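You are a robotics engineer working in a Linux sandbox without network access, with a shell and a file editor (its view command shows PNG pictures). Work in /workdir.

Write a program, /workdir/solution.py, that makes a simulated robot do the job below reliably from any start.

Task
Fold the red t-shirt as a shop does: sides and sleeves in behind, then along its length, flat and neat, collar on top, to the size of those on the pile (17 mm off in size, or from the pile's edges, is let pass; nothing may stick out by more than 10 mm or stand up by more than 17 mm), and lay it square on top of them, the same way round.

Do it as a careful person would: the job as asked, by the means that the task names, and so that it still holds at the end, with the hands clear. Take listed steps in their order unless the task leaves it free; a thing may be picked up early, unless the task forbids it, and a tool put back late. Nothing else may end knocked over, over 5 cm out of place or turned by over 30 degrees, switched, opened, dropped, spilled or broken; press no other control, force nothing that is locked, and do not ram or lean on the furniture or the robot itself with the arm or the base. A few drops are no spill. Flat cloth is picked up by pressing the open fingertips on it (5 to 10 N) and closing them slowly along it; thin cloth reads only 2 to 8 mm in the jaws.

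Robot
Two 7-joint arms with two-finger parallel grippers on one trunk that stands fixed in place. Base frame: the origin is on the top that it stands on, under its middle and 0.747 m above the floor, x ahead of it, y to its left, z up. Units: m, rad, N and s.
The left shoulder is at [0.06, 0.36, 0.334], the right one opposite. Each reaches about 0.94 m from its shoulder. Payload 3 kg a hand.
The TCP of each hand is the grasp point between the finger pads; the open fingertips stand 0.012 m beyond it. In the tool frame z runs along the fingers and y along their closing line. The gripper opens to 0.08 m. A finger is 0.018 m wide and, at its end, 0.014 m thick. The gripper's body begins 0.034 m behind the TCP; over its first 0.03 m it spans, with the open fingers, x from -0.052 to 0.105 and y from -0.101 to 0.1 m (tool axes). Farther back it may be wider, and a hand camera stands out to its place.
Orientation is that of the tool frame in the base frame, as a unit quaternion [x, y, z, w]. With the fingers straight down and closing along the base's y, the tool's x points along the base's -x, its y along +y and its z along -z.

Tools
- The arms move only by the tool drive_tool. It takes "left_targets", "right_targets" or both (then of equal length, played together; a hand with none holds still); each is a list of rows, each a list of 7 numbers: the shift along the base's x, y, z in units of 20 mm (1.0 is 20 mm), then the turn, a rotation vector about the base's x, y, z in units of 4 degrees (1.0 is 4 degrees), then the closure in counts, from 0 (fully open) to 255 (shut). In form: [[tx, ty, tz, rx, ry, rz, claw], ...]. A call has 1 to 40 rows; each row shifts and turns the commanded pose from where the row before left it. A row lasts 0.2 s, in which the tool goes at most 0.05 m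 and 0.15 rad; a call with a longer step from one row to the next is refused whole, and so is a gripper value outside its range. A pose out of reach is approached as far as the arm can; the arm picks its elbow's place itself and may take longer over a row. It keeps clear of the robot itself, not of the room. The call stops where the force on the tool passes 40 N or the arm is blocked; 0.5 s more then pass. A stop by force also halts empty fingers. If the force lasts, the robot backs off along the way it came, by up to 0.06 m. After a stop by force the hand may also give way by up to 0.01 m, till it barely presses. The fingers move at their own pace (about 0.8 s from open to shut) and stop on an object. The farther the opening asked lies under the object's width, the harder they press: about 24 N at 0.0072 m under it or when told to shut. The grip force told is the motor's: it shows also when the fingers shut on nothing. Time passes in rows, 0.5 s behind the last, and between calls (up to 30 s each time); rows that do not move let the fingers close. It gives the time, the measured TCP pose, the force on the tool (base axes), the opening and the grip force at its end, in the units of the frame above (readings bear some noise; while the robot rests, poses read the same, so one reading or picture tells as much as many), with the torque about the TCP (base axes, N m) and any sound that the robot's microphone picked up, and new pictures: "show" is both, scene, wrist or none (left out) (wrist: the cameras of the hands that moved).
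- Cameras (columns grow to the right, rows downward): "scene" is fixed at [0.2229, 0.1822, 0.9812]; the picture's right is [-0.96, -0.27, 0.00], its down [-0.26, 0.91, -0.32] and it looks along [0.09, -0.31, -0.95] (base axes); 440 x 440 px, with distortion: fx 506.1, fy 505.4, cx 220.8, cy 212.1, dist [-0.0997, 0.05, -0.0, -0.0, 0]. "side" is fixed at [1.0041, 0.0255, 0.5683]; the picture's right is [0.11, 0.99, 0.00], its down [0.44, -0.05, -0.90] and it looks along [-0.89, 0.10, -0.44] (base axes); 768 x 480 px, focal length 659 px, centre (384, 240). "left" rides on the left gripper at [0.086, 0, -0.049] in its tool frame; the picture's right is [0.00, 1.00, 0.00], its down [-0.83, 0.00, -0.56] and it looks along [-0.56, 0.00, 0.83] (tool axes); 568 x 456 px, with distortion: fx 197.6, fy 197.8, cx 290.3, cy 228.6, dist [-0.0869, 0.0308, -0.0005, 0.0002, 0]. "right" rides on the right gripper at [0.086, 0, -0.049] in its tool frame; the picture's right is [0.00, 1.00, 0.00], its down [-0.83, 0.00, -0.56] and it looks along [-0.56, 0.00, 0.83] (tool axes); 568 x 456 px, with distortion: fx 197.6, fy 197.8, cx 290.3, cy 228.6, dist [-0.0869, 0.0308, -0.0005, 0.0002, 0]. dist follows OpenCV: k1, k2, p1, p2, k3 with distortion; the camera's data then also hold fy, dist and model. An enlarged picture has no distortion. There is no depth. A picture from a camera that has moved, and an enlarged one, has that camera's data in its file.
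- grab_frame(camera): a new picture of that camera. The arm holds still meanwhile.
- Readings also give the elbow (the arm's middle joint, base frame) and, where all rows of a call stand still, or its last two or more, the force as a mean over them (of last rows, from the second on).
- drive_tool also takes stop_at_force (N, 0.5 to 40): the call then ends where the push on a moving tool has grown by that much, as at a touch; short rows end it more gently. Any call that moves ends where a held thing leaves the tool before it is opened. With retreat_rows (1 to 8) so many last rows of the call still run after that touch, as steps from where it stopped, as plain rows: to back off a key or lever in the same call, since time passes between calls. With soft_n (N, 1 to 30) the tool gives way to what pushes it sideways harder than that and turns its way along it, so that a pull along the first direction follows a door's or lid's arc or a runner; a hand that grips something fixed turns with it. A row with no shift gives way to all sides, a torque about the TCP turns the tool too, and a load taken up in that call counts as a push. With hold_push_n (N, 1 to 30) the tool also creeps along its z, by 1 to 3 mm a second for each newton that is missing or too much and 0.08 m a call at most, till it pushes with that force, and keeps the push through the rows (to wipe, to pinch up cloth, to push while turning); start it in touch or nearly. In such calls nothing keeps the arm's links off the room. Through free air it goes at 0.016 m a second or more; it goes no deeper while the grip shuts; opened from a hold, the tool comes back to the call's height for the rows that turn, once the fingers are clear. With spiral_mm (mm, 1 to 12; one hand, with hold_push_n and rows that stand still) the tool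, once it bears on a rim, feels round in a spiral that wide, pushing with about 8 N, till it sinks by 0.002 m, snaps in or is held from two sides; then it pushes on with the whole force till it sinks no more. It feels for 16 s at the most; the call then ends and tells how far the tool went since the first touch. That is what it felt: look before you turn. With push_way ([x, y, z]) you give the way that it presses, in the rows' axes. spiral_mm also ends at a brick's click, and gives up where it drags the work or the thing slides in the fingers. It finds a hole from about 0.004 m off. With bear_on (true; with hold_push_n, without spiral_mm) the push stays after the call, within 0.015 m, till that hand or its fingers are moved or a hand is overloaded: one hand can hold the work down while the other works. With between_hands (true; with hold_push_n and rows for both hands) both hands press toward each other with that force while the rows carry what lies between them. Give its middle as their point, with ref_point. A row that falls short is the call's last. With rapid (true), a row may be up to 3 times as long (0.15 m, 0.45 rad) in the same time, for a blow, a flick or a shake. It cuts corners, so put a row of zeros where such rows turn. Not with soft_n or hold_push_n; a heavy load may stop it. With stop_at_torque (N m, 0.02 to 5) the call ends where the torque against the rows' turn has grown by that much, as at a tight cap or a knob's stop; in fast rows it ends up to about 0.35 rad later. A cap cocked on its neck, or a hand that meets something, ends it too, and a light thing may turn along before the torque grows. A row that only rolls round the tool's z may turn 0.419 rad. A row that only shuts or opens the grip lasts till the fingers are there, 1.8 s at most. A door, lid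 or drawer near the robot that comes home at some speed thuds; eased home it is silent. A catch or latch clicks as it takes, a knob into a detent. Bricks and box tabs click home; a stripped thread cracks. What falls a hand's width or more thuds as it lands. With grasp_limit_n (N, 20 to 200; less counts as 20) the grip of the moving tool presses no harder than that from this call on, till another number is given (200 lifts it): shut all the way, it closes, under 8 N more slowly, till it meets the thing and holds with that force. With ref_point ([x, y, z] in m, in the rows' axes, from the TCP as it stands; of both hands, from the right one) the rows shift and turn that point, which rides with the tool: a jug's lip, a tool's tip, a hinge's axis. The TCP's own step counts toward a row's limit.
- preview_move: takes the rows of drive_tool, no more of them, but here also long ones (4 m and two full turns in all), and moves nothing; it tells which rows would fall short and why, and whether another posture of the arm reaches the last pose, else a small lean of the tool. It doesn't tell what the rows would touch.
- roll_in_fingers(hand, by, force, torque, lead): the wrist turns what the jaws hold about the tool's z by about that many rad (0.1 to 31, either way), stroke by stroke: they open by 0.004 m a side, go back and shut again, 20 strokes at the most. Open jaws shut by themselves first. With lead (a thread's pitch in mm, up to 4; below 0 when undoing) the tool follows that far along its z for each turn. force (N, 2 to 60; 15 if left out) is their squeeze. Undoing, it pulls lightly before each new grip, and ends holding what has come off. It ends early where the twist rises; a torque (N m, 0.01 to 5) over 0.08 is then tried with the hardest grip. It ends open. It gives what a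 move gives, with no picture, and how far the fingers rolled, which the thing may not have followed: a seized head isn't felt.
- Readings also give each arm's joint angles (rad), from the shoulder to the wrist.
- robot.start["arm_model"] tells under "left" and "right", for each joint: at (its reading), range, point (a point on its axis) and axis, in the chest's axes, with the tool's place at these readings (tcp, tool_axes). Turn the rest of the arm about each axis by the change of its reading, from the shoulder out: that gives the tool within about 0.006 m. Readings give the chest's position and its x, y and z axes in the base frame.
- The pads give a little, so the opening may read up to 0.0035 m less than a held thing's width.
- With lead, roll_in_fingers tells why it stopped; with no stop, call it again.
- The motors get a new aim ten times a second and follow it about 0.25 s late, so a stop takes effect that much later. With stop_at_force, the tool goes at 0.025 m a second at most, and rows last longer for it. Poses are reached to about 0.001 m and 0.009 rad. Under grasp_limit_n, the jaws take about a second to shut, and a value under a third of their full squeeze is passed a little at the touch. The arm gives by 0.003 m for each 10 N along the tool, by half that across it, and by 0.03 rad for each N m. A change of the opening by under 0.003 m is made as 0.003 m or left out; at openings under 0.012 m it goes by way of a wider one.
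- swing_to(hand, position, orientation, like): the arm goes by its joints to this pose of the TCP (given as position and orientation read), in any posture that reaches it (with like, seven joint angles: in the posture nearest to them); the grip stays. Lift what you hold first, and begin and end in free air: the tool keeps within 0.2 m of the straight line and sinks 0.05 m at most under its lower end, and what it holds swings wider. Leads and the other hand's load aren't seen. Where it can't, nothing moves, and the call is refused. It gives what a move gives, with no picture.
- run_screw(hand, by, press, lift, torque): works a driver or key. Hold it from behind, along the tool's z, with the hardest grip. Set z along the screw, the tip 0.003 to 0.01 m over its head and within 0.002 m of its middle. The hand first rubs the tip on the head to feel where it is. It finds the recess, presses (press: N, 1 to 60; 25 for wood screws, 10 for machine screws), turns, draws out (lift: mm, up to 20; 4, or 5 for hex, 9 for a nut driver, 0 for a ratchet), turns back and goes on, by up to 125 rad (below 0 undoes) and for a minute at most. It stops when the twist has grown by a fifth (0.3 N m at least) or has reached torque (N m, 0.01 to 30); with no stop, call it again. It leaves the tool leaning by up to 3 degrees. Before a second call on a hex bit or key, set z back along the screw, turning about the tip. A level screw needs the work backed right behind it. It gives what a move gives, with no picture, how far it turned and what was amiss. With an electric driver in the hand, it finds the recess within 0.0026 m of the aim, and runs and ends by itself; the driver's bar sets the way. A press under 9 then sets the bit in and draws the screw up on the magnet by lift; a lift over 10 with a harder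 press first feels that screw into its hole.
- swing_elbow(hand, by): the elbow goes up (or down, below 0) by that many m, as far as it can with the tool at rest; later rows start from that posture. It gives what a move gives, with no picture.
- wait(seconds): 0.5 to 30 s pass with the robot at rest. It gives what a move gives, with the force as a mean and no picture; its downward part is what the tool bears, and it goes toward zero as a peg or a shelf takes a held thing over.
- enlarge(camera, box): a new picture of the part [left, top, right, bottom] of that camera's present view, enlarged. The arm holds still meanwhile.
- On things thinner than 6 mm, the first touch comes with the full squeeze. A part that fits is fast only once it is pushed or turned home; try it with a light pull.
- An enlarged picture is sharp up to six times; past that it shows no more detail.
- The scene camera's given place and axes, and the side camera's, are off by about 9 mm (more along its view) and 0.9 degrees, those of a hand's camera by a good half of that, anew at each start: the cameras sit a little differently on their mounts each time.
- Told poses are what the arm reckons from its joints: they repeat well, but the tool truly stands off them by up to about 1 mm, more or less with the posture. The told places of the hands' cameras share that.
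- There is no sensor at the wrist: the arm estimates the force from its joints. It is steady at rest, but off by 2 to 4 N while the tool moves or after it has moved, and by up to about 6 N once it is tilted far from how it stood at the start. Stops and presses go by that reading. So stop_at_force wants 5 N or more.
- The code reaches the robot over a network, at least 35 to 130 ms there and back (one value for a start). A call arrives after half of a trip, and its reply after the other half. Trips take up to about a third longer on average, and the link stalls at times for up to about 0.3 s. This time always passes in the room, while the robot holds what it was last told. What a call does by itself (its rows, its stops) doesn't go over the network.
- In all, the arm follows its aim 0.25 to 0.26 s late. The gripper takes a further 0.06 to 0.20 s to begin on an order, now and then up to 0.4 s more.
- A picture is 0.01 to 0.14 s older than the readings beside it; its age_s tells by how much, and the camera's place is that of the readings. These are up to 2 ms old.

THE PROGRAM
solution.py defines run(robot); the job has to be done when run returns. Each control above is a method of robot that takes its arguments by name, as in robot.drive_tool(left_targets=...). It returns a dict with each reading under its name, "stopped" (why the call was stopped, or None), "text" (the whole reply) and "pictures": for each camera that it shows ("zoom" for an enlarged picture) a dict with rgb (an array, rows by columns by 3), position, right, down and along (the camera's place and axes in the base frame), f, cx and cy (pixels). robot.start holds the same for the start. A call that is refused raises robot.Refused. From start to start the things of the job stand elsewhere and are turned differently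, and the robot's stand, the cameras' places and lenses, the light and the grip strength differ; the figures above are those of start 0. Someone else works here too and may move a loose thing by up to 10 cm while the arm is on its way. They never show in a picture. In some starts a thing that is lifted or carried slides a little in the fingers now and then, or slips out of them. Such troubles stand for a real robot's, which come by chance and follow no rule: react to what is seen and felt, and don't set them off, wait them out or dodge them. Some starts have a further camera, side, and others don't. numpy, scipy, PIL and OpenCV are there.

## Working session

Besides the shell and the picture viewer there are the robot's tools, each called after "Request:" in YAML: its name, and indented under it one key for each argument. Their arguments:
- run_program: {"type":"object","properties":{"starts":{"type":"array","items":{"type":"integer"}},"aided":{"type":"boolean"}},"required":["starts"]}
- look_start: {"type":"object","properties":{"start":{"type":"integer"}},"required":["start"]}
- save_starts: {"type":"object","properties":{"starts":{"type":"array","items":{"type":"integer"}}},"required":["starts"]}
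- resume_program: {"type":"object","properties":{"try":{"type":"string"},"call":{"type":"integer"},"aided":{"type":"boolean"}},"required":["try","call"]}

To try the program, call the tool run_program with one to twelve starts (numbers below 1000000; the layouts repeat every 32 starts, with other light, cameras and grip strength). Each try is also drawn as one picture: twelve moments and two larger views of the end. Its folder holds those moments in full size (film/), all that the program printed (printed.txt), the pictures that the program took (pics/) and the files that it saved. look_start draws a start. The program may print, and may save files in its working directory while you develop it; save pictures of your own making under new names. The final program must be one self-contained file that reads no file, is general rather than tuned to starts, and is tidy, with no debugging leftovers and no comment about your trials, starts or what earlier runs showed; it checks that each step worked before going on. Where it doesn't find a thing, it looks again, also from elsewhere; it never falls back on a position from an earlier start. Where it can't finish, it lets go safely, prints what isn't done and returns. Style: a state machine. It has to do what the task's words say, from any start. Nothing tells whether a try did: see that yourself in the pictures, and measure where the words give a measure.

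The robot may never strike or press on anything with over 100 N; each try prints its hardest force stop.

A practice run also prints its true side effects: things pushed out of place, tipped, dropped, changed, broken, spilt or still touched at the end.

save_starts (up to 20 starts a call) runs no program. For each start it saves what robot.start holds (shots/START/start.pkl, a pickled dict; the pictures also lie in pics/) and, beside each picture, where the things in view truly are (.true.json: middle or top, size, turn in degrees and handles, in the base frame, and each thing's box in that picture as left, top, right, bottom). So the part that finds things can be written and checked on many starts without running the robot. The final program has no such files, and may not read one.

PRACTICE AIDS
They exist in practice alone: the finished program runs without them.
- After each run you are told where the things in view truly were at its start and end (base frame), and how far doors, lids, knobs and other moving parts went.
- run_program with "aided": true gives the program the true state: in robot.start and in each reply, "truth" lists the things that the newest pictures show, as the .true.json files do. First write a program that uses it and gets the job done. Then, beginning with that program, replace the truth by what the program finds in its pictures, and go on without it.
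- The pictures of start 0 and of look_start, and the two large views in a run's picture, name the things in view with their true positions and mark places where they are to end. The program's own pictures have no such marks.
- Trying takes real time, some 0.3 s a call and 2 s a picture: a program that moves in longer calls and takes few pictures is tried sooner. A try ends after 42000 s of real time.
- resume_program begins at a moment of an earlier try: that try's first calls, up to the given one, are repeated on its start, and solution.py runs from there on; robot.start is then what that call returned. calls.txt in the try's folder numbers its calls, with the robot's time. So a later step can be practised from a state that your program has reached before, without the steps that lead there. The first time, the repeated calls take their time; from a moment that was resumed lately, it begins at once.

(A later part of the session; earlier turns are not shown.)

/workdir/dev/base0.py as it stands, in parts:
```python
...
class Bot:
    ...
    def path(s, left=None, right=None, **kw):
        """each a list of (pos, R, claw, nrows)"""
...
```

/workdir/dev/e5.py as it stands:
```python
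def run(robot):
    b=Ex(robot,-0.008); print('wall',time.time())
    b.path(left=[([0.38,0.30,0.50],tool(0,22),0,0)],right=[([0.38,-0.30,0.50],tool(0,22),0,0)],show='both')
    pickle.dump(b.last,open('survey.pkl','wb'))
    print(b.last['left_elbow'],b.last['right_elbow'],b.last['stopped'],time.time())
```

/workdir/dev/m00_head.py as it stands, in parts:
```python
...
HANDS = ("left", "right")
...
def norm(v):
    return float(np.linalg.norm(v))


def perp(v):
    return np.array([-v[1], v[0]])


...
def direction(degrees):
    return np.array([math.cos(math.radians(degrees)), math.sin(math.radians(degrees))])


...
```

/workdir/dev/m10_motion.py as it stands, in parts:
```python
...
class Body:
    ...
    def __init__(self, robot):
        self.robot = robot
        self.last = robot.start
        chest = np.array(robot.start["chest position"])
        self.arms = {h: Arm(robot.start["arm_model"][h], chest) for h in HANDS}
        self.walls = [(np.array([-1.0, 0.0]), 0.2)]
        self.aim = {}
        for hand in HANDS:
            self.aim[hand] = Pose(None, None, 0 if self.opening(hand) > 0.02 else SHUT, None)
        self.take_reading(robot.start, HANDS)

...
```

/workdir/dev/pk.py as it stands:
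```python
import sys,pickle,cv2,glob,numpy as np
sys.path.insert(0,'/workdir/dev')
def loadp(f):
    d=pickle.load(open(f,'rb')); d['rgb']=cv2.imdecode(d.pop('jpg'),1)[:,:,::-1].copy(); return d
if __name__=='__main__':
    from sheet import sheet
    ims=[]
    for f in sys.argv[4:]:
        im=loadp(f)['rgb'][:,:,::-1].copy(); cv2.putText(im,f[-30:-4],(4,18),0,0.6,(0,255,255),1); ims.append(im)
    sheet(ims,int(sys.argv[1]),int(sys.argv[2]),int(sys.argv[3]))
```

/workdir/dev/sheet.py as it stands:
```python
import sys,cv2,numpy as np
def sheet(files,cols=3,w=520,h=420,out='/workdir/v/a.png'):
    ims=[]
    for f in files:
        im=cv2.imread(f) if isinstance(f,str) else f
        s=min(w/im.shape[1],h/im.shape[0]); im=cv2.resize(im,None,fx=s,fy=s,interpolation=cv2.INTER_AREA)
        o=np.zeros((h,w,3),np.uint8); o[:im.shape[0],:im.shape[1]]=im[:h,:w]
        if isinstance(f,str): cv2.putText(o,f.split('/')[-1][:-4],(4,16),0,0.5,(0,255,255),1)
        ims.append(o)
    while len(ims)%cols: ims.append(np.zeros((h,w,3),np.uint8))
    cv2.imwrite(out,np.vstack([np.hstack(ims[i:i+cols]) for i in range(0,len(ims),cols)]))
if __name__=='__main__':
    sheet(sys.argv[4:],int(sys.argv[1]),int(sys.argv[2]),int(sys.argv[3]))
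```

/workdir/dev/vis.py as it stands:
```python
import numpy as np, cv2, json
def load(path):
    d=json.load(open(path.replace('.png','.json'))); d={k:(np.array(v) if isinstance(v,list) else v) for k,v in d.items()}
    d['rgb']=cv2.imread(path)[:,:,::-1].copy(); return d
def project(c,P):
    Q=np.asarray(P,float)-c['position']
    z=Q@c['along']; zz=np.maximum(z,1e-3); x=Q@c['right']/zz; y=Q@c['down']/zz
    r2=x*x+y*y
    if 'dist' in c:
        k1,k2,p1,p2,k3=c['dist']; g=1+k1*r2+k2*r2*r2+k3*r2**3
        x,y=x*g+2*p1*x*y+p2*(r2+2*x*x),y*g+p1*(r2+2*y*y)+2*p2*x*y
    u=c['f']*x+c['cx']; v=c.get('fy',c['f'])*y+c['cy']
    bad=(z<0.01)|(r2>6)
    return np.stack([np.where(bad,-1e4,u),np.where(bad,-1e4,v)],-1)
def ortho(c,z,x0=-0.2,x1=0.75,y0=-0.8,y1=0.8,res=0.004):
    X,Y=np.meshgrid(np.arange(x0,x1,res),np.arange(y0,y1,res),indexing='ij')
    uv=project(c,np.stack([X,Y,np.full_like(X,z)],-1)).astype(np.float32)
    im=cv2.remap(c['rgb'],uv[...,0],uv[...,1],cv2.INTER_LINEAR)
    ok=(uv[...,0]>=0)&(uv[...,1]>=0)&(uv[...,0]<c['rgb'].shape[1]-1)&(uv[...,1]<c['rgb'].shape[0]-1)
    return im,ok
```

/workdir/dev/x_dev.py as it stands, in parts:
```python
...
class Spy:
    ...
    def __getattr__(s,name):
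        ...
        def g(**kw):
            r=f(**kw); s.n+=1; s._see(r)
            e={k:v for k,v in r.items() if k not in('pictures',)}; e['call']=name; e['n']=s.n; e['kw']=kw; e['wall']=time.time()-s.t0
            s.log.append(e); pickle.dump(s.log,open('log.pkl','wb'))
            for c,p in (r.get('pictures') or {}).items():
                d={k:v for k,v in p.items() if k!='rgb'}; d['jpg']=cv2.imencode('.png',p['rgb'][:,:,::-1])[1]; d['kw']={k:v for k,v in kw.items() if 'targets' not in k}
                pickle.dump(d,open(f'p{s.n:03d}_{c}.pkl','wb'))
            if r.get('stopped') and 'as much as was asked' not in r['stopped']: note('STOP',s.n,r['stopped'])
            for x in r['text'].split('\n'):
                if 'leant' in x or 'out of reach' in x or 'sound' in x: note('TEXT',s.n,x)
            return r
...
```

View /workdir/v/a.png

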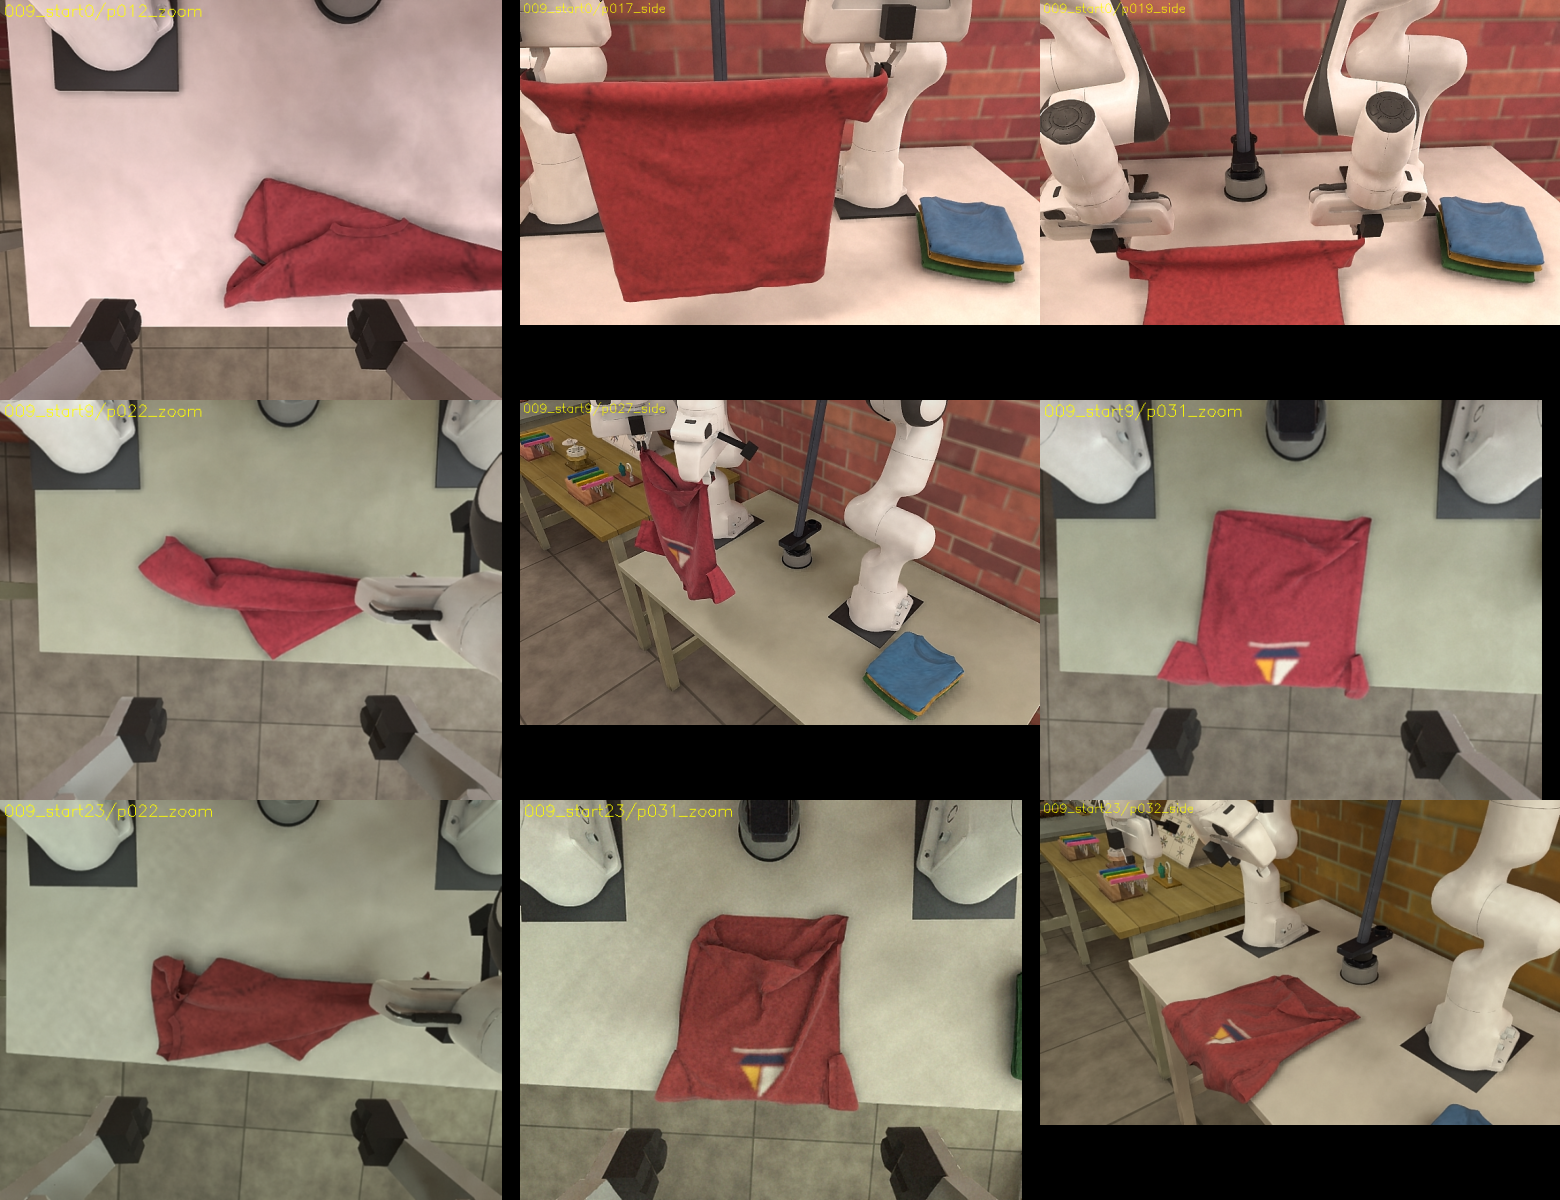

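```bash
cd /workdir/dev; cat base0.py e5.py | sed "s/; print('wall',time.time())//; /left_elbow/d" > ../solution.py
```

```text
(no output)
```

Request:
run_program:
  starts: [8,9,10,11,13,14,16,19,20,21,22,23]
  aided: true

```text
start 8: the program ran to its end; ended at 2 s after 1 calls; force stops 0; side effects: none; picture: runs/010_start8/film.png
truly, at the start (base frame, m): red t-shirt middle [0.248, 0.117, 0.021], its own corners (two of the hem, then the upper outer ends) [[0.303, 0.129, 0.002], [0.243, 0.112, 0.001], [0.229, 0.184, 0.001], [0.267, -0.005, 0.001]], the middle of its top edge [0.196, 0.092, 0.001], 22% lying open; folded blue t-shirt middle [0.229, 0.558, 0.051], turned 63.0 degrees; folded yellow t-shirt middle [0.223, 0.561, 0.03], turned 64.0 degrees; folded green t-shirt middle [0.226, 0.553, 0.01], turned 62.0 degrees
truly, at the end (base frame, m): red t-shirt middle [0.248, 0.117, 0.021], its own corners (two of the hem, then the upper outer ends) [[0.303, 0.129, 0.002], [0.243, 0.112, 0.001], [0.229, 0.184, 0.001], [0.267, -0.005, 0.001]], the middle of its top edge [0.196, 0.092, 0.001], 22% lying open

start 9: the program ran to its end; ended at 3 s after 1 calls; force stops 0; side effects: none; picture: runs/010_start9/film.png
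truly, at the start (base frame, m): red t-shirt middle [0.252, 0.116, 0.019], its own corners (two of the hem, then the upper outer ends) [[0.302, 0.139, 0.0], [0.248, 0.11, -0.001], [0.219, 0.178, -0.002], [0.296, 0.001, -0.001]], the middle of its top edge [0.206, 0.081, -0.001], 22% lying open; folded blue t-shirt middle [0.193, 0.572, 0.049], turned 83.0 degrees; folded yellow t-shirt middle [0.183, 0.578, 0.028], turned 84.0 degrees; folded green t-shirt middle [0.189, 0.574, 0.007], turned 82.0 degrees
truly, at the end (base frame, m): red t-shirt middle [0.252, 0.116, 0.019], its own corners (two of the hem, then the upper outer ends) [[0.302, 0.139, 0.0], [0.248, 0.11, -0.001], [0.219, 0.178, -0.002], [0.296, 0.001, -0.001]], the middle of its top edge [0.206, 0.081, -0.001], 22% lying open

start 10: the program ran to its end; ended at 2 s after 1 calls; force stops 0; side effects: none; picture: runs/010_start10/film.png
truly, at the start (base frame, m): red t-shirt middle [0.216, 0.098, 0.018], its own corners (two of the hem, then the upper outer ends) [[0.263, 0.129, 0.0], [0.213, 0.092, -0.002], [0.174, 0.155, -0.002], [0.277, -0.008, -0.002]], the middle of its top edge [0.176, 0.057, -0.001], 22% lying open; folded blue t-shirt middle [0.304, 0.532, 0.049], turned 82.0 degrees; folded yellow t-shirt middle [0.291, 0.533, 0.027], turned 83.0 degrees; folded green t-shirt middle [0.297, 0.529, 0.007], turned 81.0 degrees
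truly, at the end (base frame, m): red t-shirt middle [0.216, 0.098, 0.018], its own corners (two of the hem, then the upper outer ends) [[0.263, 0.129, 0.0], [0.213, 0.092, -0.002], [0.174, 0.155, -0.002], [0.277, -0.008, -0.002]], the middle of its top edge [0.176, 0.057, -0.001], 22% lying open

start 11: the program ran to its end; ended at 2 s after 1 calls; force stops 0; side effects: none; picture: runs/010_start11/film.png
truly, at the start (base frame, m): red t-shirt middle [0.235, 0.182, 0.018], its own corners (two of the hem, then the upper outer ends) [[0.289, 0.194, 0.0], [0.23, 0.177, -0.002], [0.215, 0.249, -0.002], [0.254, 0.06, -0.002]], the middle of its top edge [0.183, 0.157, -0.002], 22% lying open; folded blue t-shirt middle [0.192, 0.569, 0.049], turned 102.0 degrees; folded yellow t-shirt middle [0.182, 0.572, 0.027], turned 104.0 degrees; folded green t-shirt middle [0.189, 0.566, 0.007], turned 101.0 degrees
truly, at the end (base frame, m): red t-shirt middle [0.235, 0.182, 0.018], its own corners (two of the hem, then the upper outer ends) [[0.289, 0.194, 0.0], [0.23, 0.177, -0.002], [0.215, 0.249, -0.002], [0.254, 0.06, -0.002]], the middle of its top edge [0.183, 0.157, -0.002], 22% lying open

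start 13: the program ran to its end; ended at 2 s after 1 calls; force stops 0; side effects: none; picture: runs/010_start13/film.png
truly, at the start (base frame, m): red t-shirt middle [0.248, 0.168, 0.013], its own corners (two of the hem, then the upper outer ends) [[0.304, 0.17, -0.006], [0.242, 0.165, -0.008], [0.242, 0.238, -0.008], [0.244, 0.045, -0.008]], the middle of its top edge [0.192, 0.154, -0.007], 22% lying open; folded blue t-shirt middle [0.273, 0.456, 0.043], turned 66.0 degrees; folded yellow t-shirt middle [0.266, 0.459, 0.022], turned 67.0 degrees; folded green t-shirt middle [0.27, 0.45, 0.001], turned 65.0 degrees
truly, at the end (base frame, m): red t-shirt middle [0.248, 0.168, 0.013], its own corners (two of the hem, then the upper outer ends) [[0.304, 0.17, -0.006], [0.242, 0.165, -0.008], [0.242, 0.238, -0.008], [0.244, 0.045, -0.008]], the middle of its top edge [0.192, 0.154, -0.007], 22% lying open

start 14: the program ran to its end; ended at 2 s after 1 calls; force stops 0; side effects: none; picture: runs/010_start14/film.png
truly, at the start (base frame, m): red t-shirt middle [0.213, 0.057, 0.015], its own corners (two of the hem, then the upper outer ends) [[0.266, 0.075, -0.004], [0.209, 0.052, -0.005], [0.188, 0.123, -0.006], [0.244, -0.062, -0.005]], the middle of its top edge [0.164, 0.028, -0.005], 22% lying open; folded blue t-shirt middle [0.323, 0.487, 0.045], turned 39.0 degrees; folded yellow t-shirt middle [0.319, 0.496, 0.024], turned 40.0 degrees; folded green t-shirt middle [0.318, 0.486, 0.003], turned 37.0 degrees
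truly, at the end (base frame, m): red t-shirt middle [0.213, 0.057, 0.015], its own corners (two of the hem, then the upper outer ends) [[0.266, 0.075, -0.004], [0.209, 0.052, -0.005], [0.188, 0.123, -0.006], [0.244, -0.062, -0.005]], the middle of its top edge [0.164, 0.028, -0.005], 22% lying open

start 16: the program ran to its end; ended at 2 s after 1 calls; force stops 0; side effects: none; picture: runs/010_start16/film.png
truly, at the start (base frame, m): red t-shirt middle [0.221, 0.026, 0.013], its own corners (two of the hem, then the upper outer ends) [[0.27, 0.052, -0.006], [0.217, 0.02, -0.007], [0.184, 0.085, -0.008], [0.272, -0.086, -0.007]], the middle of its top edge [0.177, -0.012, -0.007], 22% lying open; folded blue t-shirt middle [0.311, 0.449, 0.043], turned 95.0 degrees; folded yellow t-shirt middle [0.298, 0.445, 0.022], turned 96.0 degrees; folded green t-shirt middle [0.304, 0.44, 0.001], turned 93.0 degrees
truly, at the end (base frame, m): red t-shirt middle [0.221, 0.026, 0.013], its own corners (two of the hem, then the upper outer ends) [[0.27, 0.052, -0.006], [0.217, 0.02, -0.007], [0.184, 0.085, -0.008], [0.272, -0.086, -0.007]], the middle of its top edge [0.177, -0.012, -0.007], 22% lying open

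start 19: the program ran to its end; ended at 3 s after 1 calls; force stops 0; side effects: none; picture: runs/010_start19/film.png
truly, at the start (base frame, m): red t-shirt middle [0.194, -0.075, 0.022], its own corners (two of the hem, then the upper outer ends) [[0.143, -0.098, 0.003], [0.198, -0.069, 0.002], [0.226, -0.137, 0.001], [0.15, 0.041, 0.002]], the middle of its top edge [0.239, -0.039, 0.002], 22% lying open; folded blue t-shirt middle [0.212, -0.515, 0.052], turned -57.0 degrees; folded yellow t-shirt middle [0.222, -0.512, 0.031], turned -56.0 degrees; folded green t-shirt middle [0.214, -0.509, 0.01], turned -58.0 degrees
truly, at the end (base frame, m): red t-shirt middle [0.194, -0.075, 0.022], its own corners (two of the hem, then the upper outer ends) [[0.143, -0.098, 0.003], [0.198, -0.069, 0.002], [0.226, -0.137, 0.001], [0.15, 0.041, 0.002]], the middle of its top edge [0.239, -0.039, 0.002], 22% lying open

start 20: the program ran to its end; ended at 2 s after 1 calls; force stops 0; side effects: none; picture: runs/010_start20/film.png
truly, at the start (base frame, m): red t-shirt middle [0.202, -0.128, 0.021], its own corners (two of the hem, then the upper outer ends) [[0.169, -0.172, 0.003], [0.203, -0.12, 0.001], [0.261, -0.166, 0.001], [0.108, -0.048, 0.001]], the middle of its top edge [0.225, -0.075, 0.001], 22% lying open; folded blue t-shirt middle [0.301, -0.461, 0.052], turned -108.0 degrees; folded yellow t-shirt middle [0.308, -0.464, 0.03], turned -107.0 degrees; folded green t-shirt middle [0.303, -0.455, 0.01], turned -109.0 degrees
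truly, at the end (base frame, m): red t-shirt middle [0.202, -0.128, 0.021], its own corners (two of the hem, then the upper outer ends) [[0.169, -0.172, 0.003], [0.203, -0.12, 0.001], [0.261, -0.166, 0.001], [0.108, -0.048, 0.001]], the middle of its top edge [0.225, -0.075, 0.001], 22% lying open

start 21: the program ran to its end; ended at 2 s after 1 calls; force stops 0; side effects: none; picture: runs/010_start21/film.png
truly, at the start (base frame, m): red t-shirt middle [0.221, -0.126, 0.019], its own corners (two of the hem, then the upper outer ends) [[0.178, -0.161, 0.0], [0.223, -0.119, -0.001], [0.268, -0.178, -0.002], [0.15, -0.025, -0.001]], the middle of its top edge [0.257, -0.08, -0.001], 22% lying open; folded blue t-shirt middle [0.183, -0.594, 0.049], turned -84.0 degrees; folded yellow t-shirt middle [0.194, -0.596, 0.028], turned -82.0 degrees; folded green t-shirt middle [0.188, -0.593, 0.007], turned -85.0 degrees
truly, at the end (base frame, m): red t-shirt middle [0.221, -0.126, 0.019], its own corners (two of the hem, then the upper outer ends) [[0.178, -0.161, 0.0], [0.223, -0.119, -0.001], [0.268, -0.178, -0.002], [0.15, -0.025, -0.001]], the middle of its top edge [0.257, -0.08, -0.001], 22% lying open

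start 22: the program ran to its end; ended at 2 s after 1 calls; force stops 0; side effects: none; picture: runs/010_start22/film.png
truly, at the start (base frame, m): red t-shirt middle [0.226, 0.037, 0.014], its own corners (two of the hem, then the upper outer ends) [[0.281, 0.049, -0.005], [0.221, 0.032, -0.006], [0.207, 0.105, -0.006], [0.245, -0.085, -0.006]], the middle of its top edge [0.174, 0.013, -0.006], 22% lying open; folded blue t-shirt middle [0.293, 0.499, 0.044], turned 67.0 degrees; folded yellow t-shirt middle [0.286, 0.506, 0.023], turned 68.0 degrees; folded green t-shirt middle [0.289, 0.497, 0.003], turned 65.0 degrees
truly, at the end (base frame, m): red t-shirt middle [0.226, 0.037, 0.014], its own corners (two of the hem, then the upper outer ends) [[0.281, 0.049, -0.005], [0.221, 0.032, -0.006], [0.207, 0.105, -0.006], [0.245, -0.085, -0.006]], the middle of its top edge [0.174, 0.013, -0.006], 22% lying open

start 23: the program ran to its end; ended at 3 s after 1 calls; force stops 0; side effects: none; picture: runs/010_start23/film.png
truly, at the start (base frame, m): red t-shirt middle [0.286, 0.034, 0.022], its own corners (two of the hem, then the upper outer ends) [[0.335, 0.061, 0.003], [0.282, 0.028, 0.002], [0.249, 0.094, 0.001], [0.337, -0.078, 0.001]], the middle of its top edge [0.242, -0.004, 0.002], 22% lying open; folded blue t-shirt middle [0.35, 0.544, 0.052], turned 91.0 degrees
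truly, at the end (base frame, m): red t-shirt middle [0.286, 0.034, 0.022], its own corners (two of the hem, then the upper outer ends) [[0.335, 0.061, 0.003], [0.282, 0.028, 0.002], [0.249, 0.094, 0.001], [0.337, -0.078, 0.001]], the middle of its top edge [0.242, -0.004, 0.002], 22% lying open
```

Request:
run_program:
  starts: [24,25,26,27,28,29,30,31]
  aided: true

```text
start 24: the program ran to its end; ended at 2 s after 1 calls; force stops 0; side effects: none; picture: runs/011_start24/film.png
truly, at the start (base frame, m): red t-shirt middle [0.301, 0.054, 0.014], its own corners (two of the hem, then the upper outer ends) [[0.356, 0.063, -0.004], [0.296, 0.05, -0.006], [0.287, 0.123, -0.006], [0.312, -0.068, -0.006]], the middle of its top edge [0.248, 0.033, -0.005], 22% lying open; folded blue t-shirt middle [0.287, 0.447, 0.045], turned 60.0 degrees; folded green t-shirt middle [0.284, 0.442, 0.003], turned 58.0 degrees
truly, at the end (base frame, m): red t-shirt middle [0.301, 0.054, 0.014], its own corners (two of the hem, then the upper outer ends) [[0.356, 0.063, -0.004], [0.296, 0.05, -0.006], [0.287, 0.123, -0.006], [0.312, -0.068, -0.006]], the middle of its top edge [0.248, 0.033, -0.005], 22% lying open

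start 25: the program ran to its end; ended at 2 s after 1 calls; force stops 0; side effects: none; picture: runs/011_start25/film.png
truly, at the start (base frame, m): red t-shirt middle [0.249, 0.093, 0.016], its own corners (two of the hem, then the upper outer ends) [[0.301, 0.112, -0.003], [0.244, 0.087, -0.004], [0.221, 0.157, -0.004], [0.283, -0.026, -0.004]], the middle of its top edge [0.2, 0.061, -0.004], 22% lying open; folded blue t-shirt middle [0.299, 0.39, 0.046], turned 105.0 degrees; folded yellow t-shirt middle [0.287, 0.386, 0.025], turned 106.0 degrees; folded green t-shirt middle [0.294, 0.381, 0.005], turned 103.0 degrees
truly, at the end (base frame, m): red t-shirt middle [0.249, 0.093, 0.016], its own corners (two of the hem, then the upper outer ends) [[0.301, 0.112, -0.003], [0.244, 0.087, -0.004], [0.221, 0.157, -0.004], [0.283, -0.026, -0.004]], the middle of its top edge [0.2, 0.061, -0.004], 22% lying open

start 26: the program ran to its end; ended at 2 s after 1 calls; force stops 0; side effects: none; picture: runs/011_start26/film.png
truly, at the start (base frame, m): red t-shirt middle [0.218, -0.125, 0.014], its own corners (two of the hem, then the upper outer ends) [[0.178, -0.164, -0.005], [0.22, -0.118, -0.006], [0.27, -0.172, -0.007], [0.137, -0.032, -0.006]], the middle of its top edge [0.249, -0.076, -0.006], 22% lying open; folded blue t-shirt middle [0.244, -0.577, 0.044], turned -59.0 degrees; folded yellow t-shirt middle [0.254, -0.573, 0.023], turned -58.0 degrees; folded green t-shirt middle [0.246, -0.569, 0.002], turned -61.0 degrees
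truly, at the end (base frame, m): red t-shirt middle [0.218, -0.125, 0.014], its own corners (two of the hem, then the upper outer ends) [[0.178, -0.164, -0.005], [0.22, -0.118, -0.006], [0.27, -0.172, -0.007], [0.137, -0.032, -0.006]], the middle of its top edge [0.249, -0.076, -0.006], 22% lying open

start 27: the program ran to its end; ended at 2 s after 1 calls; force stops 0; side effects: none; picture: runs/011_start27/film.png
truly, at the start (base frame, m): red t-shirt middle [0.2, -0.117, 0.012], its own corners (two of the hem, then the upper outer ends) [[0.248, -0.087, -0.007], [0.197, -0.123, -0.008], [0.16, -0.059, -0.009], [0.258, -0.226, -0.008]], the middle of its top edge [0.159, -0.157, -0.008], 22% lying open; folded blue t-shirt middle [0.296, 0.268, 0.042], turned 101.0 degrees
truly, at the end (base frame, m): red t-shirt middle [0.2, -0.117, 0.012], its own corners (two of the hem, then the upper outer ends) [[0.248, -0.087, -0.007], [0.197, -0.123, -0.008], [0.16, -0.059, -0.009], [0.258, -0.226, -0.008]], the middle of its top edge [0.159, -0.157, -0.008], 22% lying open

start 28: the program ran to its end; ended at 2 s after 1 calls; force stops 0; side effects: none; picture: runs/011_start28/film.png
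truly, at the start (base frame, m): red t-shirt middle [0.217, -0.037, 0.016], its own corners (two of the hem, then the upper outer ends) [[0.273, -0.033, -0.003], [0.211, -0.041, -0.005], [0.208, 0.033, -0.005], [0.218, -0.16, -0.005]], the middle of its top edge [0.162, -0.054, -0.004], 22% lying open; folded blue t-shirt middle [0.388, 0.37, 0.046], turned 53.0 degrees; folded yellow t-shirt middle [0.382, 0.373, 0.025], turned 54.0 degrees; folded green t-shirt middle [0.384, 0.365, 0.004], turned 51.0 degrees
truly, at the end (base frame, m): red t-shirt middle [0.217, -0.037, 0.016], its own corners (two of the hem, then the upper outer ends) [[0.273, -0.033, -0.003], [0.211, -0.041, -0.005], [0.208, 0.033, -0.005], [0.218, -0.16, -0.005]], the middle of its top edge [0.162, -0.054, -0.004], 22% lying open

start 29: the program ran to its end; ended at 2 s after 1 calls; force stops 0; side effects: none; picture: runs/011_start29/film.png
truly, at the start (base frame, m): red t-shirt middle [0.219, 0.08, 0.021], its own corners (two of the hem, then the upper outer ends) [[0.172, 0.05, 0.002], [0.222, 0.086, 0.001], [0.26, 0.023, 0.0], [0.159, 0.188, 0.001]], the middle of its top edge [0.259, 0.121, 0.001], 22% lying open
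truly, at the end (base frame, m): red t-shirt middle [0.219, 0.08, 0.021], its own corners (two of the hem, then the upper outer ends) [[0.172, 0.05, 0.002], [0.222, 0.086, 0.001], [0.26, 0.023, 0.0], [0.159, 0.188, 0.001]], the middle of its top edge [0.259, 0.121, 0.001], 22% lying open

start 30: the program ran to its end; ended at 2 s after 1 calls; force stops 0; side effects: none; picture: runs/011_start30/film.png
truly, at the start (base frame, m): red t-shirt middle [0.215, -0.028, 0.018], its own corners (two of the hem, then the upper outer ends) [[0.27, -0.025, 0.0], [0.209, -0.032, -0.002], [0.207, 0.041, -0.002], [0.214, -0.151, -0.002]], the middle of its top edge [0.159, -0.044, -0.002], 22% lying open; folded blue t-shirt middle [0.388, 0.39, 0.049], turned 70.0 degrees; folded yellow t-shirt middle [0.38, 0.402, 0.027], turned 71.0 degrees; folded green t-shirt middle [0.384, 0.393, 0.007], turned 68.0 degrees
truly, at the end (base frame, m): red t-shirt middle [0.215, -0.028, 0.018], its own corners (two of the hem, then the upper outer ends) [[0.27, -0.025, 0.0], [0.209, -0.032, -0.002], [0.207, 0.041, -0.002], [0.214, -0.151, -0.002]], the middle of its top edge [0.159, -0.044, -0.002], 22% lying open

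start 31: the program ran to its end; ended at 2 s after 1 calls; force stops 0; side effects: none; picture: runs/011_start31/film.png
truly, at the start (base frame, m): red t-shirt middle [0.301, 0.019, 0.016], its own corners (two of the hem, then the upper outer ends) [[0.357, 0.013, -0.003], [0.295, 0.016, -0.004], [0.305, 0.089, -0.005], [0.28, -0.103, -0.004]], the middle of its top edge [0.244, 0.012, -0.004], 22% lying open; folded blue t-shirt middle [0.38, 0.415, 0.046], turned 80.0 degrees; folded yellow t-shirt middle [0.368, 0.418, 0.025], turned 81.0 degrees; folded green t-shirt middle [0.376, 0.414, 0.004], turned 79.0 degrees
truly, at the end (base frame, m): red t-shirt middle [0.301, 0.019, 0.016], its own corners (two of the hem, then the upper outer ends) [[0.357, 0.013, -0.003], [0.295, 0.016, -0.004], [0.305, 0.089, -0.005], [0.28, -0.103, -0.004]], the middle of its top edge [0.244, 0.012, -0.004], 22% lying open
```

```bash
cd /workdir/dev; cat > m20_camera.py <<'E'

# ----------------------------------------------------------------------------------------------
# Pictures
# ----------------------------------------------------------------------------------------------

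class Picture:
    """A picture with the data of its camera."""

    def __init__(self, data):
        self.rgb = np.ascontiguousarray(data["rgb"], np.uint8)
        self.position = np.array(data["position"], float)
        self.axes = np.array([data["right"], data["down"], data["along"]], float)
        self.focal = np.array([data["f"], data.get("fy", data["f"])], float)
        self.centre = np.array([data["cx"], data["cy"]], float)
        self.dist = np.array(data.get("dist", np.zeros(5)), float)
        self.size = np.array(self.rgb.shape[1::-1])

    def project(self, points):
        local = (np.asarray(points, float) - self.position) @ self.axes.T
        depth = np.maximum(local[..., 2], 1e-3)
        x, y = local[..., 0] / depth, local[..., 1] / depth
        k1, k2, p1, p2, k3 = self.dist
        r2 = x * x + y * y
        gain = 1 + r2 * (k1 + r2 * (k2 + r2 * k3))
        bent = np.stack([x * gain + 2 * p1 * x * y + p2 * (r2 + 2 * x * x),
                         y * gain + p1 * (r2 + 2 * y * y) + 2 * p2 * x * y], -1)
        return np.where(((local[..., 2] > 0.01) & (r2 < 6))[..., None], bent * self.focal + self.centre, -1e4)

    def on_plane(self, points, height):
        """Where the lines of sight through these points meet the level plane at that height."""
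        rays = np.asarray(points, float) - self.position
        return self.position[:2] + rays[..., :2] * ((height - self.position[2]) / rays[..., 2:3])


class Grid:
    """Square cells on a level plane; rows run along the base's x and columns along its y."""

    def __init__(self, low, high, cell):
        self.low, self.cell = np.array(low, float), cell
        self.shape = tuple(int(round(n)) for n in (np.array(high) - self.low) / cell)
        self.xy = self.low + np.moveaxis(np.indices(self.shape), 0, -1) * cell

    def index(self, xy):
        return (np.asarray(xy, float) - self.low) / self.cell

    def sample(self, layer, xy, outside=0.0):
        where = self.index(xy)
        return ndimage.map_coordinates(layer, [where[..., 0], where[..., 1]], order=1, cval=outside)

    def disc(self, radius):
        n = 2 * max(1, int(round(radius / self.cell))) + 1
        return cv2.getStructuringElement(cv2.MORPH_ELLIPSE, (n, n))

    def flatten(self, picture, height):
        """The picture as it lies on the plane, and which cells it covers."""
        pixels = picture.project(np.dstack([self.xy, np.full(self.shape, height)])).astype(np.float32)
        seen = ((pixels >= 1) & (pixels < picture.size - 2)).all(axis=2)
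        return cv2.remap(picture.rgb, pixels[..., 0], pixels[..., 1], cv2.INTER_LINEAR), seen

E
cat > t2.py <<'E'
import sys,glob,pickle; sys.path.insert(0,'/workdir/dev')
exec(open('/workdir/dev/m00_head.py').read()+open('/workdir/dev/m10_motion.py').read()+open('/workdir/dev/m20_camera.py').read())
from sheet import sheet
def survey(s):
    f=[x for x in glob.glob(f'/workdir/runs/0*_start{s}/survey.pkl')][0]; return pickle.load(open(f,'rb'))
def find_front_edge(pictures,height):
    grid=Grid((-0.1,-0.75),(0.9,0.75),0.004)
    angles=np.arange(-45,45.1,1.0); fars=np.arange(0.24,0.86,0.004); along=np.arange(-0.42,0.421,0.012)
    slopes=[]
    for pic in pictures:
        rgb,seen=grid.flatten(pic,height)
        tone=cv2.GaussianBlur(np.log(rgb.astype(np.float32)+12),(0,0),1.0)
        seen=cv2.erode(seen.astype(np.uint8),grid.disc(0.012))
        slopes.append((np.gradient(tone,axis=0),np.gradient(tone,axis=1),seen))
    score=np.zeros((len(angles),len(fars)))
    for i,a in enumerate(angles):
        n=direction(a); pts=fars[:,None,None]*n+along[None,:,None]*perp(n)
        idx=np.clip(np.round(grid.index(pts)).astype(int),0,np.array(grid.shape)-1); r,c=idx[...,0],idx[...,1]
        best=np.zeros(r.shape)
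        for gx,gy,seen in slopes:
            across=np.linalg.norm(gx[r,c]*n[0]+gy[r,c]*n[1],axis=-1); lengthwise=np.linalg.norm(gy[r,c]*n[0]-gx[r,c]*n[1],axis=-1)
            best=np.maximum(best,(across-2*lengthwise)*seen[r,c])
        score[i]=np.clip(best/0.06,0,1).mean(axis=1)
    profile=score.max(axis=0)
    first=int(np.argmax(profile>0.7*profile.max())); j=first+int(np.argmax(profile[first:first+8]))
    return angles[np.argmax(score[:,j])],fars[j],profile[j],profile[:max(first-8,1)].max()
if __name__=='__main__':
    ims=[];E={}
    for s in range(32):
        P=survey(s)['pictures']; pics=[Picture(P[h]) for h in HANDS]
        a,d,sc,sc2=find_front_edge(pics,-0.005); E[s]=(a,d); print(s,a,round(d,3),round(sc,2),round(sc2,2),end=' | ')
        g=Grid((-0.15,-0.75),(0.85,0.75),0.006); A,_=g.flatten(pics[0],-0.005); B,_=g.flatten(pics[1],-0.005); A[:,:125]=B[:,:125]; A=A[:,:,::-1].copy()
        n=direction(a); p,q=g.index(d*n+perp(n)*.42),g.index(d*n-perp(n)*.42); cv2.line(A,tuple(int(v) for v in p[::-1]),tuple(int(v) for v in q[::-1]),(0,255,0),1); cv2.putText(A,str(s),(5,160),0,0.6,(255,255,0),2); ims.append(A)
    pickle.dump(E,open('/workdir/dev/edges.pkl','wb')); sheet(ims,6,250,167)
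E
time python3 t2.py
```

```text
0 0.0 0.528 1.0 0.35 | 1 3.0 0.512 1.0 0.43 | 2 -15.0 0.44 1.0 0.37 | 3 -6.0 0.476 1.0 0.41 | 4 12.0 0.676 1.0 0.31 | 5 -6.0 0.66 0.92 0.53 | 6 4.0 0.496 1.0 0.43 | 7 9.0 0.708 0.99 0.29 | 8 -1.0 0.532 1.0 0.35 | 9 -2.0 0.464 1.0 0.41 | 10 -10.0 0.452 1.0 0.35 | 11 -9.0 0.404 1.0 0.38 | 12 13.0 0.676 0.97 0.36 | 13 0.0 0.472 1.0 0.35 | 14 -30.0 0.376 1.0 0.36 | 15 -13.0 0.392 0.99 0.34 | 16 -5.0 0.488 1.0 0.4 | 17 -32.0 0.332 0.89 0.31 | 18 9.0 0.68 1.0 0.54 | 19 14.0 0.628 1.0 0.36 | 20 7.0 0.708 0.89 0.36 | 21 8.0 0.68 1.0 0.33 | 22 -5.0 0.508 1.0 0.34 | 23 -5.0 0.484 1.0 0.38 | 24 0.0 0.532 1.0 0.38 | 25 2.0 0.528 1.0 0.4 | 26 12.0 0.632 0.98 0.3 | 27 6.0 0.476 1.0 0.38 | 28 -11.0 0.484 1.0 0.35 | 29 11.0 0.688 0.91 0.5 | 30 -9.0 0.492 1.0 0.35 | 31 -10.0 0.492 1.0 0.37 | 
real	0m8.493s
user	0m8.193s
sys	0m0.359s
```

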